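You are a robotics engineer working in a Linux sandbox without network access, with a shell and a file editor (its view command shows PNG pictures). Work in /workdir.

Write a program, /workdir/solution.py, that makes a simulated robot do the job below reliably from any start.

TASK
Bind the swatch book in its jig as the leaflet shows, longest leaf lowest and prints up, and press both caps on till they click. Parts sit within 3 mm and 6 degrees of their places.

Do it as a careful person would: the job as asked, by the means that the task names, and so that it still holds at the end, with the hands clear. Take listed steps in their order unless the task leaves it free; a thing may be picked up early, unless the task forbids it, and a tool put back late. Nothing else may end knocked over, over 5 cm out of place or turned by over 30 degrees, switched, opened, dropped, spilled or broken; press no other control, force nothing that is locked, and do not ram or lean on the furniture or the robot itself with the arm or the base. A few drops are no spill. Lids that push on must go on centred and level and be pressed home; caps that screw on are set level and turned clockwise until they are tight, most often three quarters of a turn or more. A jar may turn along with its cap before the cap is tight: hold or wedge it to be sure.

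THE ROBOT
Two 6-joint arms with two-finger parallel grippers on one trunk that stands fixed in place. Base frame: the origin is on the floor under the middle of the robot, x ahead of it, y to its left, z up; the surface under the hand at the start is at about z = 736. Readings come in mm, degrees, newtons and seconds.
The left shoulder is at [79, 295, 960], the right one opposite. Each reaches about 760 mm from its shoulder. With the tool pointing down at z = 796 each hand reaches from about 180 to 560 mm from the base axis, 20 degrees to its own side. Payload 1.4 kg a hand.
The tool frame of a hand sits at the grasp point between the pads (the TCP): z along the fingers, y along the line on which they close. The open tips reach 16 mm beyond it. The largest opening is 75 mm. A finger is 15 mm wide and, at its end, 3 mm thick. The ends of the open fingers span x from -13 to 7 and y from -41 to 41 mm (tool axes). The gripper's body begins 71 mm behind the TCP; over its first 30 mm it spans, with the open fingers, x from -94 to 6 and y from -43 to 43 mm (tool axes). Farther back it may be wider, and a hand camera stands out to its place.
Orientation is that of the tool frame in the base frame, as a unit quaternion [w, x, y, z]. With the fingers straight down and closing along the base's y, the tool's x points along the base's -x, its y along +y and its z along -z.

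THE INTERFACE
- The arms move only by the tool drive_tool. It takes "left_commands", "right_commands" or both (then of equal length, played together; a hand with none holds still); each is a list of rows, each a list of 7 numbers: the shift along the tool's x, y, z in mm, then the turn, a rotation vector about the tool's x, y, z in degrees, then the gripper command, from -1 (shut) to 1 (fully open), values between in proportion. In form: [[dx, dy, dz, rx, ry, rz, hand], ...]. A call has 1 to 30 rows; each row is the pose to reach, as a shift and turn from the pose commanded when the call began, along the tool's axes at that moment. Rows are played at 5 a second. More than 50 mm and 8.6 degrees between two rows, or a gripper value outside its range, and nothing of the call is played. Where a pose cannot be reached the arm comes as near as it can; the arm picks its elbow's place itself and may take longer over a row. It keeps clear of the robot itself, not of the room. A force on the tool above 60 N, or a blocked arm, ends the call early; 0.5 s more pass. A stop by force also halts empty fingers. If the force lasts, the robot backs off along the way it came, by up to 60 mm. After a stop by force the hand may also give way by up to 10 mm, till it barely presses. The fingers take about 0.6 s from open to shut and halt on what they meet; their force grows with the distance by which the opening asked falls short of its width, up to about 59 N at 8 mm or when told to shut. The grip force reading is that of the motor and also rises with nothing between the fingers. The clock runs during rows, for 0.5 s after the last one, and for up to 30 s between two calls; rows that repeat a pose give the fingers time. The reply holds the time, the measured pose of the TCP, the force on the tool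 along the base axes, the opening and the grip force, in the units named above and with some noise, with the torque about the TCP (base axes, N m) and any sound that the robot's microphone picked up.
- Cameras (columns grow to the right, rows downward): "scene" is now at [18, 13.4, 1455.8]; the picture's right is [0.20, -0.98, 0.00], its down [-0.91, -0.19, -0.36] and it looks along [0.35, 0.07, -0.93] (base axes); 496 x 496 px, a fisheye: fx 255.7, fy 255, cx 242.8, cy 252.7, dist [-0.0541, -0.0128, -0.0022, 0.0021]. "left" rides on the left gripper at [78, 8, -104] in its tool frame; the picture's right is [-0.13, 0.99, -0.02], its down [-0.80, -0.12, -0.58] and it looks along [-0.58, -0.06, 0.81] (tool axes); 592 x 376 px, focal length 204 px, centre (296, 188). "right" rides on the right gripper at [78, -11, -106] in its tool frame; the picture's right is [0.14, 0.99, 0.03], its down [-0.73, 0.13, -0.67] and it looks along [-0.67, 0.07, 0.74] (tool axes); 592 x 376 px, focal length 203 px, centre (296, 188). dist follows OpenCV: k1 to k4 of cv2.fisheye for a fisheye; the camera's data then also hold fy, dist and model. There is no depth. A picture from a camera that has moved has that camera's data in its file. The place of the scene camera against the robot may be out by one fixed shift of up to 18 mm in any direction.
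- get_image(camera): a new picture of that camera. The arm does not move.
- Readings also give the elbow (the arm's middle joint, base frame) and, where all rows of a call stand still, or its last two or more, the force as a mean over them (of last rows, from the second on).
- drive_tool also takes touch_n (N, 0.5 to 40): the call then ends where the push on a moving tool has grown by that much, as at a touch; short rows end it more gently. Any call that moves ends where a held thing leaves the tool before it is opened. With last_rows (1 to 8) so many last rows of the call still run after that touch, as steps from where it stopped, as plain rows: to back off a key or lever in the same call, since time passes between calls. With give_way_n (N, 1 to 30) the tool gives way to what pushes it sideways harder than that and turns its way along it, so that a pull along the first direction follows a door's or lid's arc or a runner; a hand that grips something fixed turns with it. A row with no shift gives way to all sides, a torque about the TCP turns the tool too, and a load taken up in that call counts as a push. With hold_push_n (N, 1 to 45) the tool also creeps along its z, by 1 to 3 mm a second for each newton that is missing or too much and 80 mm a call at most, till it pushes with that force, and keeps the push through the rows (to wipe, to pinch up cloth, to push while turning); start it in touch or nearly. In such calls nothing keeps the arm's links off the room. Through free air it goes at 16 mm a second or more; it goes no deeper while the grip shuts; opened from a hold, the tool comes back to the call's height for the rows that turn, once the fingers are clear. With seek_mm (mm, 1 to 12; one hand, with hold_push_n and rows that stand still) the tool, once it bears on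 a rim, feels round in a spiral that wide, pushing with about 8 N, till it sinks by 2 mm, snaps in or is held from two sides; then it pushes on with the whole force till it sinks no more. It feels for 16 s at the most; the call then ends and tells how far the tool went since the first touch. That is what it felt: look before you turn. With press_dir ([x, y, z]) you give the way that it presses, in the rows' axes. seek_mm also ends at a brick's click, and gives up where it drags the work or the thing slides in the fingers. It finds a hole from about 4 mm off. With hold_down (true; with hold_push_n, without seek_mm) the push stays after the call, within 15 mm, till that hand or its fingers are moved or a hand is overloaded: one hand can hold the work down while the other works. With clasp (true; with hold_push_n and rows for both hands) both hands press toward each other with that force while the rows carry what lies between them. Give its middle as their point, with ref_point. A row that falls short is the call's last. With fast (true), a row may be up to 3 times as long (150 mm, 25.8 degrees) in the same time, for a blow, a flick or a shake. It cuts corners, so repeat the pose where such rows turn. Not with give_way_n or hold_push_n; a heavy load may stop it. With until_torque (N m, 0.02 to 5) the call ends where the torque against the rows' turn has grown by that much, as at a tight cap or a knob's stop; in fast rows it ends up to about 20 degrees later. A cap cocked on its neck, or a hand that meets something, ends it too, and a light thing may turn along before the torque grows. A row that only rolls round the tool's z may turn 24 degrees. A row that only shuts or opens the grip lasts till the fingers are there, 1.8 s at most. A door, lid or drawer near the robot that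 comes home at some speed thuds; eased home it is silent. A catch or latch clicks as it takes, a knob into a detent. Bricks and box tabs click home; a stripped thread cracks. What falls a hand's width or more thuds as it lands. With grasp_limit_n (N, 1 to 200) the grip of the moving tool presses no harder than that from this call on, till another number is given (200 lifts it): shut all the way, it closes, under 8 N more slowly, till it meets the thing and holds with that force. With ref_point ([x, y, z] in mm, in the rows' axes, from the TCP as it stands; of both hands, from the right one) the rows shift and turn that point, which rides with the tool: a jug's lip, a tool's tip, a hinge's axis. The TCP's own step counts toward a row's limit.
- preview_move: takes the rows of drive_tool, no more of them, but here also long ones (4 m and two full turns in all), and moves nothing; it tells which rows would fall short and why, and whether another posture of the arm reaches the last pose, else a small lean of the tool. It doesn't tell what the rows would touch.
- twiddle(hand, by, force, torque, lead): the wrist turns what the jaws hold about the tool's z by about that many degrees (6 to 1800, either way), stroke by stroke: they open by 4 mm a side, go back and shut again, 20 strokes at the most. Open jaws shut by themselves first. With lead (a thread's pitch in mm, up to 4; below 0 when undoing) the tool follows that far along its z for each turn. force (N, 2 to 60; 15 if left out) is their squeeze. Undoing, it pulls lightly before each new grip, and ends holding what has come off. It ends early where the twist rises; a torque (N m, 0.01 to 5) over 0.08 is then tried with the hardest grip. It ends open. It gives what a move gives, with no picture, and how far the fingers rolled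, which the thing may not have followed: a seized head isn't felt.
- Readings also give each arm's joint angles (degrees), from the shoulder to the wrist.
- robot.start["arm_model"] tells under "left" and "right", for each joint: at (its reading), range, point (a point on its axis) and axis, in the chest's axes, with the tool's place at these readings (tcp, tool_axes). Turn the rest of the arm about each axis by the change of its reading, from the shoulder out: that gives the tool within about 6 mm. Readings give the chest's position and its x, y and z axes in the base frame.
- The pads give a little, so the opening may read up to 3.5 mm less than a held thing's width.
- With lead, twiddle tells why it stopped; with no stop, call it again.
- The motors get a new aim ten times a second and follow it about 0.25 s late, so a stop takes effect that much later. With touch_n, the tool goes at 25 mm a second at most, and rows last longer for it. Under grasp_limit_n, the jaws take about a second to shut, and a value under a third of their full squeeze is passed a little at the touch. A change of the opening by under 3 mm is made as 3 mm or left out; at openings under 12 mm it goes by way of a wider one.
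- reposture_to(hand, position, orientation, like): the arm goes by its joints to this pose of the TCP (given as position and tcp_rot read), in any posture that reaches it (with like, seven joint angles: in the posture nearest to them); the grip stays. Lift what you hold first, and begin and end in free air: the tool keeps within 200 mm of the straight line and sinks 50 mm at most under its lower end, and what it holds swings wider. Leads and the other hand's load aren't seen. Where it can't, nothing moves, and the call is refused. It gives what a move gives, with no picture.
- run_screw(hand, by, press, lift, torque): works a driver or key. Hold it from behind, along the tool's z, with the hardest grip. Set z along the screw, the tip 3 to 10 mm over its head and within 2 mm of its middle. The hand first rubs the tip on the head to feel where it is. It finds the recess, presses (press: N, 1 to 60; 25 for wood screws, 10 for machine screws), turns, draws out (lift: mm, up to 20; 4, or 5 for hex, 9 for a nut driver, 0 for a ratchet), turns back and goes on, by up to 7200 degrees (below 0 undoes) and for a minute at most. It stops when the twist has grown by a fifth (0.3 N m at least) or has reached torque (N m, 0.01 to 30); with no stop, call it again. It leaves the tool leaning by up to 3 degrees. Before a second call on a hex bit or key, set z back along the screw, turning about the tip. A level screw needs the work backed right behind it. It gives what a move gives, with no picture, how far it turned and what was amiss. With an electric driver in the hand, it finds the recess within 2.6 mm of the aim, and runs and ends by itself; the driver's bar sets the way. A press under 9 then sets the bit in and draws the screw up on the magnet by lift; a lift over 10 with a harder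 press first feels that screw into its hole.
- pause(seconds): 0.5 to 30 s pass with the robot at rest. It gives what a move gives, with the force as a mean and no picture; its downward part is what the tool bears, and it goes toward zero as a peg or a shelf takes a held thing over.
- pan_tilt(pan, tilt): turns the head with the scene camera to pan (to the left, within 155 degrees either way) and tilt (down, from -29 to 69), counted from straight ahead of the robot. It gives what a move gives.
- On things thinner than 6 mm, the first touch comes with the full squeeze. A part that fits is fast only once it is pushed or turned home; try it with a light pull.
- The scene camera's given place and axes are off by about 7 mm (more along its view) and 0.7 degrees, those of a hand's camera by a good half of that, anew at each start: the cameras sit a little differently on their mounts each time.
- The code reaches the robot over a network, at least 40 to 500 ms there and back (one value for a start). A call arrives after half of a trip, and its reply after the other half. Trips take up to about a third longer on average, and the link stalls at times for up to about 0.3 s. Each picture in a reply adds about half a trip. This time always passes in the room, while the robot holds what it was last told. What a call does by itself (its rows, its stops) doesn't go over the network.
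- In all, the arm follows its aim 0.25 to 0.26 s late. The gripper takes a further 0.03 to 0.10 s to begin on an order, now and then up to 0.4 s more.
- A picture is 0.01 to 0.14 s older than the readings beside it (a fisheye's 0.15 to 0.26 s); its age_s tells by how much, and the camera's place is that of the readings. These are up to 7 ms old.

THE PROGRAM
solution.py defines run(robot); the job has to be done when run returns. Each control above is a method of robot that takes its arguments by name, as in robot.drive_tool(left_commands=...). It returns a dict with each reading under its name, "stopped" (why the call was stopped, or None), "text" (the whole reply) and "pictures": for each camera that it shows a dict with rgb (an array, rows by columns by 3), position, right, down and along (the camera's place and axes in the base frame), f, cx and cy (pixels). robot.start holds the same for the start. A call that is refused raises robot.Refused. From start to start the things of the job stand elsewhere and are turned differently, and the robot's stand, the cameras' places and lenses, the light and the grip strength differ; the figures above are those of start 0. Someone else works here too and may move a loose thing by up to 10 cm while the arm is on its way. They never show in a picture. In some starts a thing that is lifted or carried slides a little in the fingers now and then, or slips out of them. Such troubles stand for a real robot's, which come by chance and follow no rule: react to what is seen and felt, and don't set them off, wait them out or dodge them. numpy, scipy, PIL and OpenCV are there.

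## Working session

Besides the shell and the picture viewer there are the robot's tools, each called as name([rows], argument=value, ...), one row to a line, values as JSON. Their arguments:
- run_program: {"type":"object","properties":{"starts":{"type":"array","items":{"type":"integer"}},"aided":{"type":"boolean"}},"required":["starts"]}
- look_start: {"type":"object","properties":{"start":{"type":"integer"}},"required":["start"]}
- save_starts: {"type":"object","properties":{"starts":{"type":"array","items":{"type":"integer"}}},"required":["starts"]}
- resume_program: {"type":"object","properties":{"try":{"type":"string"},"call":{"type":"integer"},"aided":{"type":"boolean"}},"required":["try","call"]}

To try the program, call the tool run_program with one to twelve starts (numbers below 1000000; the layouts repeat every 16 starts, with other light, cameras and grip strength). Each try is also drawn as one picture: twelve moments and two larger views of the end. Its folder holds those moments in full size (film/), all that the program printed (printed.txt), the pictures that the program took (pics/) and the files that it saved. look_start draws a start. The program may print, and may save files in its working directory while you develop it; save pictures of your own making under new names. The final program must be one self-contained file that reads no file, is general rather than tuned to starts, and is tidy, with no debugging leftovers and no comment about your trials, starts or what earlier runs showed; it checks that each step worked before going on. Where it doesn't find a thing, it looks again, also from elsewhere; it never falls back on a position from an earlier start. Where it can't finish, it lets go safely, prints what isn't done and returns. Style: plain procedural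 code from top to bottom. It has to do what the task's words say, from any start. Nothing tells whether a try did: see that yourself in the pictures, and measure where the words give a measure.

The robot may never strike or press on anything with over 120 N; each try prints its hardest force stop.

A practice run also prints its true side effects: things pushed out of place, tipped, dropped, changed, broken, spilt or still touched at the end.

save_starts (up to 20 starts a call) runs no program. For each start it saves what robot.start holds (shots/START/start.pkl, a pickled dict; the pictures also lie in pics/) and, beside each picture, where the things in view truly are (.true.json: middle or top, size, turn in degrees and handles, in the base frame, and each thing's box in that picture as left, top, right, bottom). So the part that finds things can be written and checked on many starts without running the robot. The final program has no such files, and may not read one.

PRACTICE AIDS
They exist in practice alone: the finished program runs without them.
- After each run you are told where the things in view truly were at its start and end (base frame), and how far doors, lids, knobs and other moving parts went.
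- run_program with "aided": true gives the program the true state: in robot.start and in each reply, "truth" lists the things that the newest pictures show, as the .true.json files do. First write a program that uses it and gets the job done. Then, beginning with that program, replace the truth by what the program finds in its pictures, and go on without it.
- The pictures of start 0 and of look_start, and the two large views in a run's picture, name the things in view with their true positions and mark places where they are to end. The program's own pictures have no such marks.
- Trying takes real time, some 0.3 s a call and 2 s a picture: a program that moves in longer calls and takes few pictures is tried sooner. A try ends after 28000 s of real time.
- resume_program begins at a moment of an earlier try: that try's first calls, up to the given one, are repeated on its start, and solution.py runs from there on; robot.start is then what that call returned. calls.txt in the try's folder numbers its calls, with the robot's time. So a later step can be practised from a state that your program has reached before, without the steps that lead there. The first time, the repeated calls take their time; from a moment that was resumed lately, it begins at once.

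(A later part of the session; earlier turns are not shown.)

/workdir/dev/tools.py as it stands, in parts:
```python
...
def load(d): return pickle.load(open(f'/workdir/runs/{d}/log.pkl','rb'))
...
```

View /workdir/pics/a.png

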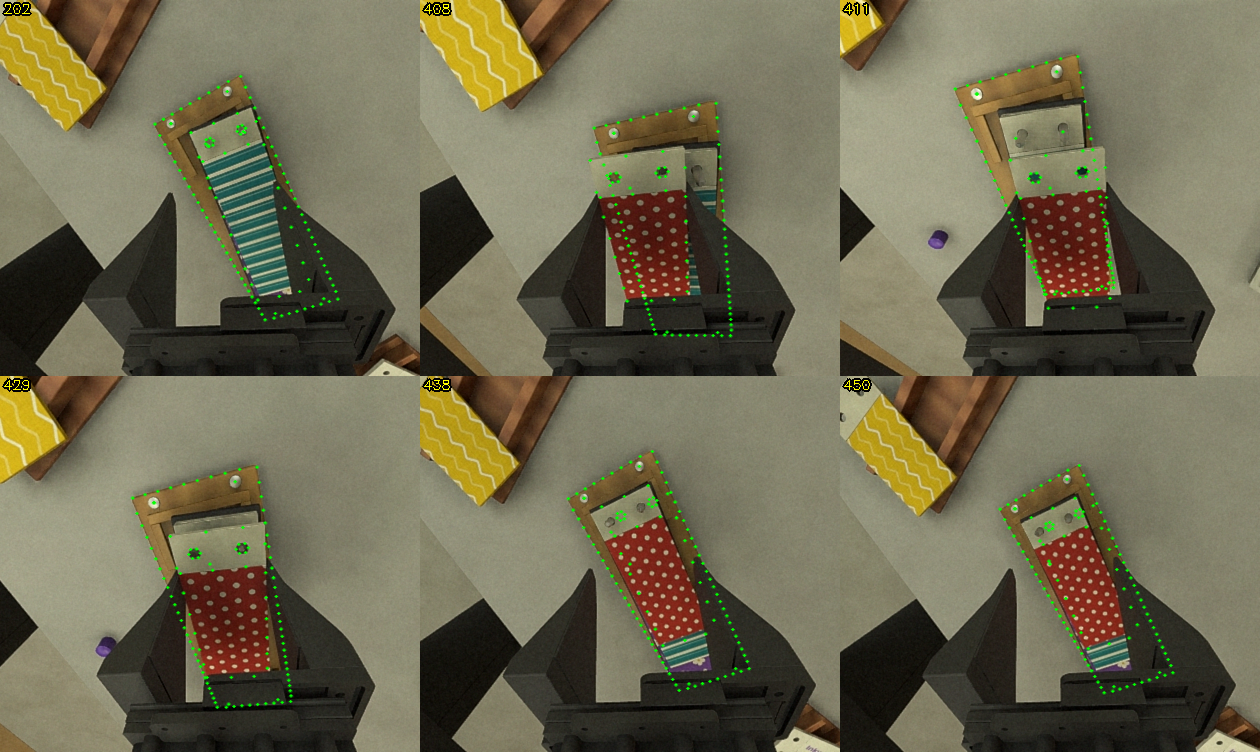

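```bash
cd /workdir/dev; python3 - <<'P'
from vt import *
D=load('023_start11')
for a in D['job']['arms']: print(a['hand'],a['trail'].round(1).tolist(),a['kick'][:,3:].round(1).tolist(),a['error'])
for t in D['taps']:
    if 175<t[0]<184 or 364<t[0]<378: print(t[0],t[2][1:5],'need',t[3][3:5],'kick',t[4][3:5],'rest',(t[5]-t[2])[:5].round(1),'mv',(t[6]-t[2])[:5].round(1))
for d in '023_start2','023_start3','023_start6','023_start7','023_start11','023_start15':
    D=load(d); T=D['taps']; need=np.array([t[3] for t in T]); mv=np.array([t[6]-t[2] for t in T]); print(d,len(T),(mv-need).std(0),np.median(abs(mv-need),0))
P
```

```text
left [[-0.4, -1.8, -0.7, 0.3, -0.8, -0.8], [0.3, 1.2, 0.9, 0.6, 0.7, 1.0]] [[-2.5, -1.6, -2.2], [2.4, 1.5, 1.6]] [-2.21 -0.9   1.07 -2.68 -2.45  1.55]
right [[-0.4, -1.8, -0.7, -0.8, -0.8, -0.8], [0.4, 1.3, 0.8, 0.6, 0.8, 0.8]] [[-1.1, -1.3, -1.2], [0.9, 1.6, 1.2]] [-0.38  0.72 -0.38  2.43  1.85 -0.97]
176 [66.5  37.09 78.7   0.54] need [-0.63 -0.19] kick [-3.86 -1.83] rest [ 0.  -0.5  0.7  0.1 -0. ] mv [-0.  -0.5  0.3  0.4 -0.2]
177 [66.01 37.42 79.12  0.31] need [-0.7 -0. ] kick [-4.2 -0. ] rest [ 0.  -0.   0.4  0.1 -0. ] mv [ 0.   0.1  0.2 -1.1  0. ]
178 [66.07 37.61 78.06  0.31] need [-0.35 -0.  ] kick [-3.21 -0.  ] rest [ 0.  -0.1  0.2  0.1 -0. ] mv [-0.1 -0.1 -0.   0.1 -0. ]
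179 [66.01 37.59 78.17  0.29] need [-0.45 -0.16] kick [-3.71 -1.72] rest [ 0.1 -0.   0.2  0.1 -0. ] mv [-0.   0.  -0.9  0.5 -0.3]
180 [66.03 36.67 78.63  0.  ] need [-0.23  0.  ] kick [-3.25 -0.  ] rest [ 0.1 -0.   1.2  0.1 -0. ] mv [0.1 0.  0.1 0.  0. ]
181 [66.03 36.79 78.66  0.01] need [-0.33  0.22] kick [-3.46  1.69] rest [ 0.1 -0.   1.   0.1 -0. ] mv [-0.1  0.1  0.3 -0.6  0.2]
182 [66.08 37.11 78.05  0.21] need [ 0.   -0.22] kick [-0.   -1.71] rest [ 0.1 -0.1  0.7  0.1 -0. ] mv [ 0.  -0.1 -0.1  0.6 -0.2]
183 [66.   36.99 78.68 -0.01] need [-0.52  0.12] kick [-3.55  1.51] rest [ 0.1 -0.   0.8  0.1 -0. ] mv [-0.   0.1  0.  -0.2  0.1]
365 [66.69 39.22 76.73 -0.59] need [-0.31 -0.24] kick [-1.83 -1.98] rest [ 0.1 -0.2 -0.   0.  -0.1] mv [-0.1 -0.  -0.4  0.1 -0.2]
366 [66.69 38.77 76.87 -0.81] need [-0.12 -0.18] kick [-1.75 -1.87] rest [ 0.2 -0.2  0.4  0.  -0.1] mv [ 0.1 -0.  -1.4  0.6 -0.3]
367 [66.64 37.36 77.51 -1.09] need [0.36 0.27] kick [1.79 1.85] rest [ 0.1 -0.2  1.8  0.  -0.1] mv [ 0.  -0.   0.1  1.3  0.2]
368 [66.63 37.41 78.79 -0.89] need [-0.7   0.08] kick [-3.21  1.53] rest [ 0.1 -0.2  1.8  0.  -0.1] mv [-0.   0.1  1.6 -0.2  0.1]
369 [66.71 39.04 78.62 -0.79] need [-0.7 -0. ] kick [-3.51 -0.  ] rest [ 0.1 -0.2  0.1  0.  -0.1] mv [-0.1 -0.1 -0.8  0.5 -0. ]
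370 [66.63 38.29 79.16 -0.8 ] need [-0.7  -0.25] kick [-3.81 -1.92] rest [ 0.2 -0.2  0.9  0.  -0.1] mv [-0.   0.   0.3 -0.6 -0.4]
371 [66.68 38.58 78.59 -1.19] need [-0.7 -0. ] kick [-3.95 -0.  ] rest [ 0.2 -0.2  0.6  0.  -0.1] mv [ 0.1 -0.  -0.1 -0.1 -0. ]
372 [66.65 38.51 78.47 -1.21] need [-0.7   0.28] kick [-4.2   1.92] rest [ 0.2 -0.2  0.7  0.  -0.1] mv [-0.  -0.  -1.3  0.8  0.2]
373 [66.65 37.2  79.26 -1.  ] need [-0.7 -0. ] kick [-4.2 -0. ] rest [ 0.2 -0.2  2.   0.  -0.1] mv [ 0.1  0.   0.6 -0.1  0. ]
375 [67.01 37.24 79.63 -1.1 ] need [-0.7   0.19] kick [-4.2  1.8] rest [ 0.1 -0.5  1.9  0.  -0.1] mv [ 0.  -0.4  0.5  0.4  0.1]
376 [66.66 37.76 79.99 -1.  ] need [-0.7  0.2] kick [-4.2   1.91] rest [ 0.1 -0.2  1.4  0.  -0.1] mv [0.  0.  0.1 0.4 0.3]
377 [66.66 37.87 80.38 -0.71] need [-0.7 -0. ] kick [-4.2 -0. ] rest [ 0.1 -0.2  1.3  0.  -0.1] mv [-0.  -0.   1.2 -1.   0. ]
023_start2 111 [0.11 1.94 0.14 0.74 0.34 0.16] [0.06 0.04 0.03 0.72 0.17 0.02]
023_start3 86 [0.07 0.08 0.15 0.18 0.13 0.07] [0.05 0.03 0.03 0.11 0.07 0.04]
023_start6 51 [0.06 0.08 0.15 0.23 0.12 0.07] [0.03 0.06 0.08 0.13 0.08 0.03]
023_start7 129 [0.06 0.05 0.12 0.32 0.15 0.05] [0.04 0.03 0.03 0.21 0.08 0.01]
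023_start11 364 [0.06 0.28 0.92 0.64 0.09 0.12] [0.04 0.05 0.34 0.34 0.05 0.05]
023_start15 102 [0.05 0.09 0.26 0.27 0.1  0.07] [0.04 0.05 0.1  0.15 0.08 0.02]
```

```bash
cd /workdir && cat build.sh p.sh && wc -l dev/*.py && cat dev/kin.py dev/move.py
```

```text
#!/bin/bash
cd /workdir/dev; python3 - "$@" <<'P'
import sys
open('/workdir/solution.py','w').write('\n\n\n'.join(open(f+'.py').read().strip('\n') for f in ['kin','vis','things','move']+sys.argv[1:])+'\n')
P
python3 -m py_compile /workdir/solution.py
#!/bin/bash
# p.sh run [grep pattern]
for d in runs/$1; do echo "== $d"; grep -E "${2:-.}" $d/printed.txt | sed -E 's/ +/ /g; s/\[ /[/g; s/\. / /g; s/\.\]/]/g; s/ \]/]/g' | grep -v '^ $' | cut -c1-${3:-170}; done
    14 dev/cal_err.py
    43 dev/cal_fing.py
    22 dev/cal_jig.py
    40 dev/cal_jig2.py
    38 dev/cal_jig3.py
    25 dev/cal_kin.py
   152 dev/caps.py
    17 dev/col.py
   178 dev/collect1.py
    37 dev/dbg.py
     8 dev/ed.py
    53 dev/exp2.py
    22 dev/exp3.py
    20 dev/exp4.py
    46 dev/exp_base.py
   135 dev/hand.py
     9 dev/hist.py
    29 dev/job.py
    93 dev/kin.py
   188 dev/leaves.py
    56 dev/lib0.py
     9 dev/lint.py
   259 dev/move.py
    12 dev/off.py
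    26 dev/reach.py
    11 dev/rect.py
   114 dev/setup.py
    13 dev/show.py
    11 dev/t_hov.py
    19 dev/t_leaf.py
    16 dev/t_post0.py
    21 dev/t_scene.py
    12 dev/t_step.py
    10 dev/t_tip.py
    10 dev/t_title.py
    15 dev/t_title0.py
     9 dev/t_x.py
   198 dev/things.py
    20 dev/tools.py
   218 dev/vis.py
    50 dev/vis0.py
    24 dev/vt.py
  2302 total
import itertools

import cv2
import numpy as np
from scipy.optimize import least_squares
from scipy.spatial.transform import Rotation

HANDS = ("left", "right")
SIDE = {"left": 1, "right": -1}
UP = np.array([0.0, 0.0, 1.0])

# ---------------------------------------------------------------- poses (4 x 4, mm, degrees)


def pose(shift=(0, 0, 0), turn=(0, 0, 0)):
    T = np.eye(4)
    T[:3, :3] = cv2.Rodrigues(np.radians(np.array(turn, float)))[0]
    T[:3, 3] = shift
    return T


def inv(T):
    return np.linalg.inv(T)


def put(T, points):
    return np.asarray(points, float) @ T[:3, :3].T + T[:3, 3]


def turn_of(T):
    return np.degrees(Rotation.from_matrix(T[:3, :3]).as_rotvec())


def heading_of(T):
    return np.degrees(np.arctan2(T[1, 0], T[0, 0]))


def levelled(T):
    return pose(T[:3, 3], (0, 0, heading_of(T)))


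def norm(v):
    return float(np.linalg.norm(v))


# ---------------------------------------------------------------- the arms' geometry


def arm_links(model, chest):
    point, axis = np.array(model["point"]), np.array(model["axis"])
    wrist = point[5] + axis[5] * (axis[5] @ (point[4] - point[5]))
    fore = point[4] - point[3]
    return {
        "base": np.array([*point[0, :2], point[1, 2]]) + chest,
        "offset": norm((point[1] - point[0])[:2]),
        "upper": norm(point[3] - point[1]),
        "fore": norm(fore),
        "bend": model["at"][1] + model["at"][3] - np.degrees(np.arccos(fore[2] / norm(fore))),
        "wrist": norm(wrist - point[4]),
        "tool": np.array(model["tool_axes"]) @ (model["tcp"] - wrist),
    }


def forward(arm, q):
    T = pose(arm["base"], (0, 0, q[0])) @ pose((arm["offset"], 0, 0), (0, q[1], 0))
    T = T @ pose((0, 0, arm["upper"]), (0, q[2] - arm["bend"], 0))
    T = T @ pose((0, 0, arm["fore"]), (0, q[3] + arm["bend"], 0))
    T = T @ pose((0, 0, arm["wrist"]), (q[4], 0, 0)) @ pose(turn=(0, 0, q[5]))
    return T @ pose(arm["tool"])


def slopes(arm, q, carried=np.eye(4)):
    """How a pose that the tool carries shifts and turns (rows) for a degree of each joint (columns)."""
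    T, *moved = (forward(arm, q + step) @ carried for step in [0, *np.eye(6) / 100])
    return 100 * np.column_stack([np.r_[(M - T)[:3, 3], turn_of(M @ inv(T))] for M in moved])


def joints_for(arm, T, error=0):
    """Joint readings for a tool pose, and how far (about degrees) it lies inside the arm's limits."""
    w = T[:3, 3] - T[:3, :3] @ arm["tool"] - arm["base"]
    swing = np.degrees(np.arctan2(w[1], w[0]))
    M = pose(turn=(0, 0, -swing)) @ T
    pitch = np.arctan2(M[0, 2], M[2, 2]) % (2 * np.pi)
    lean, roll = np.degrees([np.arcsin(np.clip(-M[1, 2], -1, 1)), np.arctan2(M[1, 0], M[1, 1])])
    out = np.hypot(w[0], w[1]) - arm["offset"] - arm["wrist"] * np.sin(pitch)
    up = w[2] - arm["wrist"] * np.cos(pitch)
    a, b, span = arm["upper"], arm["fore"], np.hypot(out, up)
    elbow = np.arccos(np.clip((span**2 - a * a - b * b) / (2 * a * b), -1, 1))
    lift = np.arctan2(out, up) - np.arctan2(b * np.sin(elbow), a + b * np.cos(elbow))
    lift, elbow = np.degrees(lift), np.degrees(elbow) + arm["bend"]
    q = np.array([swing, lift, elbow, np.degrees(pitch) - lift - elbow, lean, roll]) - error
    room = min((a + b - span) / 3, (out - 110) / 3, 88 - abs(q[3]), 88 - abs(q[4]), 118 - abs(q[5]))
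    return q, room
# ---------------------------------------------------------------- moving and looking

TIP = 15.7  # the fingertips' reach beyond the TCP
TIP_CORNERS = np.array([(-10, 0, TIP), (7, 0, TIP)])
EMPTY = 8.0  # shut fingers that are closer than this hold nothing
# Per joint: how far friction keeps it behind its command (going down, going up), the run-up from which it comes to
# rest repeatably, its range, and its stiffness in N mm a radian.
TRAIL = np.array([[-0.35, -1.8, -0.7, -0.7, -0.8, -0.75], [0.35, 1.35, 0.7, 0.6, 0.8, 0.75]])
RUN_UP = np.array([0.7, 0.9, 0.7, -1.7, 1.7, 1.0])
RANGE = np.array([[-140, -85, 10, -89, -89, -119.5], [140, 110, 165, 89, 89, 119.5]])
STIFFNESS = np.array([80, 76, 76, 11, 10, 10]) * 1000.0
SWING = 330.0  # this close to its base, a hand swings clear of what stands at the back of the table


class Setback(Exception):
    """A step did not work."""


def listen(arm, reply):
    arm["clicked"] |= "click" in reply["text"] or "snap" in reply["text"]


def read(arm, reply):
    hand, side = arm["hand"], SIDE[arm["hand"]]
    swing, lift, _, elbow, pitch, lean, roll = reply[hand + "_joint angles"]
    q = np.array([-side * swing, lift, elbow, pitch, side * (90 - lean), -side * roll])
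    q += np.linalg.pinv(slopes(arm, q)[:3]) @ (reply[hand + "_position"] - forward(arm, q)[:3, 3])
    arm.update(joints=q, width=reply[hand + "_grip_width"], force=reply[hand + "_wrist_force"])
    listen(arm, reply)


def new_arm(robot, hand):
    arm = arm_links(robot.start["arm_model"][hand], robot.start["chest position"])
    arm.update(robot=robot, hand=hand, error=np.zeros(6), trail=TRAIL.copy(), kick=1.6 * TRAIL, opening=OPEN,
               held=None, parked=False, clicked=False)
    read(arm, robot.start)
    mount = inv(tool(arm)) @ camera_pose(robot.start["pictures"][hand])
    arm.update(aim=arm["joints"], given_mount=mount, mount=mount, lens=robot.start["pictures"][hand])
    return arm


def tool(arm):
    return forward(arm, arm["joints"] + arm["error"])


def reaches(arm, T, margin=2):
    return joints_for(arm, T, arm["error"])[1] > margin


def raised(T, height):
    return pose((0, 0, height)) @ T


def tool_at(place, heading, pitch=0, roll=0):
    """The tool with its fingertips at a place and its camera toward heading; pitch brings the camera overhead."""
    return pose(place, (0, 0, heading)) @ pose(turn=(180 + roll, 0, 0)) @ pose(turn=(0, pitch, 0)) @ pose((0, 0, -TIP))


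def heel(T):
    """How far a fingertip's lower corner lies below its middle."""
    return put(T, (0, 0, TIP))[2] - put(T, TIP_CORNERS)[:, 2].min()


def bearing(arm, point):
    return np.degrees(np.arctan2(*(point - arm["base"])[1::-1]))


def leaned(arm, T, pivot, lean):
    """T tipped about a pivot toward the arm, which lets the arm reach farther."""
    return pose(pivot, put(pose(turn=(0, 0, bearing(arm, pivot))), (0, -lean, 0))) @ pose(-pivot) @ T


def play(arm, aims, hold=0, **options):
    """Command the joints through these angles, in as many rows as that takes."""
    rows = [arm["aim"]]
    for aim in np.clip(aims, *RANGE):
        step = inv(forward(arm, rows[-1])) @ forward(arm, aim)
        count = max(norm(step[:3, 3]) / 42, norm(turn_of(step)) / 7.5, abs(aim - rows[-1]).max() / 7.5)
        rows += list(np.linspace(rows[-1], aim, int(count) + 2)[1:])
    rows = rows[1:] + rows[-1:] * hold
    while rows:
        steps = [inv(forward(arm, arm["aim"])) @ forward(arm, q) for q in rows[:30]]
        commands = [np.r_[D[:3, 3], turn_of(D), 2 * arm["opening"] / OPEN - 1].tolist() for D in steps]
        reply = arm["robot"].drive_tool(**{arm["hand"] + "_commands": commands}, **options)
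        read(arm, reply)
        arm.update(aim=arm["joints"] if reply["stopped"] else rows[:30][-1], parked=False)
        if reply["stopped"] or arm["held"] is not None and arm["width"] < EMPTY:
            raise Setback(reply["stopped"] or "it slipped out of the fingers")
        rows = rows[30:]


def follow(arm, poses, hold=0):
    """Bring the tool through these poses, each joint commanded ahead by as much as it trails."""
    last, lead, aims = arm["joints"], arm["aim"] - arm["joints"], []
    for T in poses:
        q = joints_for(arm, T, arm["error"])[0]
        last, lead = q, np.clip(lead + 12 * (q - last), *arm["trail"])
        aims.append(q + lead)
    play(arm, aims, hold)


def between(A, B, part):
    T = A @ pose(turn=part * turn_of(inv(A) @ B))
    T[:3, 3] += part * (B - A)[:3, 3]
    return T


def eased(count):
    return (1 - np.cos(np.linspace(0, np.pi, int(count) + 5)[1:])) / 2


def line(A, B):
    return [between(A, B, part) for part in eased(max(norm((B - A)[:3, 3]) / 15, norm(turn_of(inv(A) @ B)) / 4))]


def move(arm, T):
    follow(arm, line(tool(arm), T), 3)


def settle(arm, T):
    """Come down to a pose with every joint taking its run-up, and note how far each then trails."""
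    q = joints_for(arm, T, arm["error"])[0]
    follow(arm, line(tool(arm), forward(arm, q - RUN_UP + arm["error"])), 1)
    move(arm, T)
    side = (RUN_UP > 0).astype(int), range(6)
    arm["trail"][side] = np.clip(arm["trail"][side] + 0.3 * (q - arm["joints"]), TRAIL[side] - 1, TRAIL[side] + 1)


def swung(arm, T, height):
    """The tool pose T raised by a turn of the shoulder alone."""
    q = joints_for(arm, T)[0]
    q[1] += height / slopes(arm, q)[2, 1]
    return forward(arm, q)


def point_of(arm):
    """What the hand aims with: the thing it holds, or else its fingertips."""
    return pose((0, 0, TIP)) if arm["held"] is None else arm["held"]


def above(arm, T):
    return ((tool(arm) - T) @ point_of(arm))[2, 3]


def tap_wrist(arm, T, rest, slack):
    """Tap the wrist joints, which stick when moved slowly, till the shoulder alone can bring the tool to T.

    Returns the number of taps."""
    goal = T @ point_of(arm)
    for taps in range(10):
        q, now = arm["joints"], tool(arm) @ point_of(arm)
        J = slopes(arm, q + arm["error"], point_of(arm))[[0, 1, 2, 5]]
        need = np.linalg.solve(J[:, [1, 3, 4, 5]], np.r_[(goal - now)[:3, 3], turn_of(goal @ inv(now))[2]])
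        need = np.r_[0, 0, 0, need[1:]]
        if norm(J @ need) < slack + 0.03 * taps:
            break
        need = np.clip(need, -0.7, 0.7) * (abs(need) * np.linalg.norm(J, axis=0) > slack / 2)
        rest, side = np.r_[rest[:3], (q + arm["trail"].mean(0))[3:]], ((need > 0).astype(int), range(6))
        play(arm, [rest, rest + (need != 0) * (arm["kick"][side] + 2 * need), rest], 1)
        TAPS.append((SPY[0].n, arm["hand"], q, need, (need != 0) * (arm["kick"][side] + 2 * need), rest, arm["joints"]))  #D
        arm["kick"][side] += (need != 0) * np.clip(need + q - arm["joints"], -0.3, 0.3)
        arm["kick"] = TRAIL * np.clip(arm["kick"] / TRAIL, 0.7, 4)
    return taps


def take_aim(arm, T, see, slack):
    """Look and tap in turns. see(T) tells by the hand's camera where the tool pose T lies, which is then returned."""
    rest = arm["joints"] + arm["trail"].mean(0)
    for _ in range(4):
        T = see(T)
        off = six(inv(T @ point_of(arm)) @ tool(arm) @ point_of(arm))  #D
        taps = tap_wrist(arm, T, rest, slack)
        say(' hover', off, 'taps', taps)  #D
        if taps <= 1:
            break
    return T


def dip(arm, T, depth):
    """Lower the tool by the shoulder to the height of T, and from there straight down."""
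    way = [swung(arm, tool(arm), -above(arm, T) * part) for part in (0.05, 0.1, 0.3, 0.55, 0.8, 1)]
    follow(arm, way + [raised(way[-1], -z) for z in np.linspace(0, depth, int(depth / 2.5) + 2)[1:]], 3)


def travel(arm, T, height):
    """Up to a height, in toward the arm's base, round it, out and down to a pose. A held thing stays level."""
    def stages(X, far):
        top, out = raised(X, max(0, height - X[2, 3])), (X[:3, 3] - arm["base"]) * [1, 1, 0]
        return [X, top, pose(far * out * min(0, SWING / norm(out) - 1)) @ top]

    def lines(poses):
        return [X for A, B in zip(poses, poses[1:]) if norm(A - B) > 1 for X in line(A, B)]

    far = abs(bearing(arm, T[:3, 3]) - bearing(arm, tool(arm)[:3, 3])) > 8
    before, after = stages(tool(arm), far), stages(T, far)[::-1]
    slants = [inv(pose(X[:3, 3] * [1, 1, 0], (0, 0, heading_of(X)))) @ X for X in (before[-1], after[0])]
    first, last = (joints_for(arm, X)[0] for X in (before[-1], after[0]))
    arc = []
    for part in eased(abs(last - first).max() / 4):
        X = forward(arm, first + part * (last - first))
        arc.append(pose(X[:3, 3] * [1, 1, 0], (0, 0, heading_of(X))) @ between(*slants, part))
    follow(arm, lines(before) + arc + lines(after), 3)


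def grip_to(arm, opening, **options):
    arm["opening"] = min(opening, OPEN)
    play(arm, [arm["aim"]], 1 if opening else 4, **options)


def balanced(view, table):
    view["clear"] = np.pad(view["clear"][2:-2, 2:-2], 2)
    view["colour"] = (view["rgb"] / table_colour(view, table)).astype(np.float32)
    return view


def look(job, arm):
    reply = job["robot"].get_image(camera=arm["hand"])
    view = dict(reply["pictures"][arm["hand"]])
    listen(arm, reply)
    arm["joints"] = joints_for(arm, camera_pose(view) @ inv(arm["given_mount"]))[0]
    view.update(joints=arm["joints"], pose=tool(arm) @ arm["mount"],
                clear=beside_gripper(view, arm["mount"], arm["width"]))
    return balanced(view, job["table"])


def park(job, arm):
    if not arm["parked"]:
        side = SIDE[arm["hand"]]
        travel(arm, tool_at((200, 500 * side, job["table"] + 200), 180 + 55 * side), job["table"] + 120)
        arm["parked"] = True


def go(job, arm, T):
    """Travel clear of the things on the table, with the other arm out of the way."""
    for other in job["arms"]:
        if other is not arm:
            park(job, other)
    travel(arm, T, job["table"] + 85)


def lookout(arm, point, heading, height, back=35, pitch=15):
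    """The tool pose in reach, most like the one asked for, from which the hand's camera looks down on a point."""
    choices = itertools.product(range(-12, 61, 3), range(-180, 180, 10))
    for lean, turn in sorted(choices, key=lambda c: 4 * abs(c[0]) + abs(c[1])):
        T = leaned(arm, pose(point, (0, 0, heading + turn)) @ tool_at((-back, 0, height), 0, pitch), point, lean)
        if reaches(arm, T, 3):
            return T
    raise Setback("out of reach")


def survey(job):
    """The whole table as the head's camera sees it."""
    for arm in job["arms"]:
        park(job, arm)
    view = dict(job["robot"].get_image(camera="scene")["pictures"]["scene"])
    view.update(pose=job["head_error"] @ camera_pose(view), clear=np.ones(view["rgb"].shape[:2], np.float32))
    if job["leaflet"] is not None:
        hide(view["clear"], pixels(view, put(inv(view["pose"]), job["leaflet"])))
    return balanced(view, job["table"])
```

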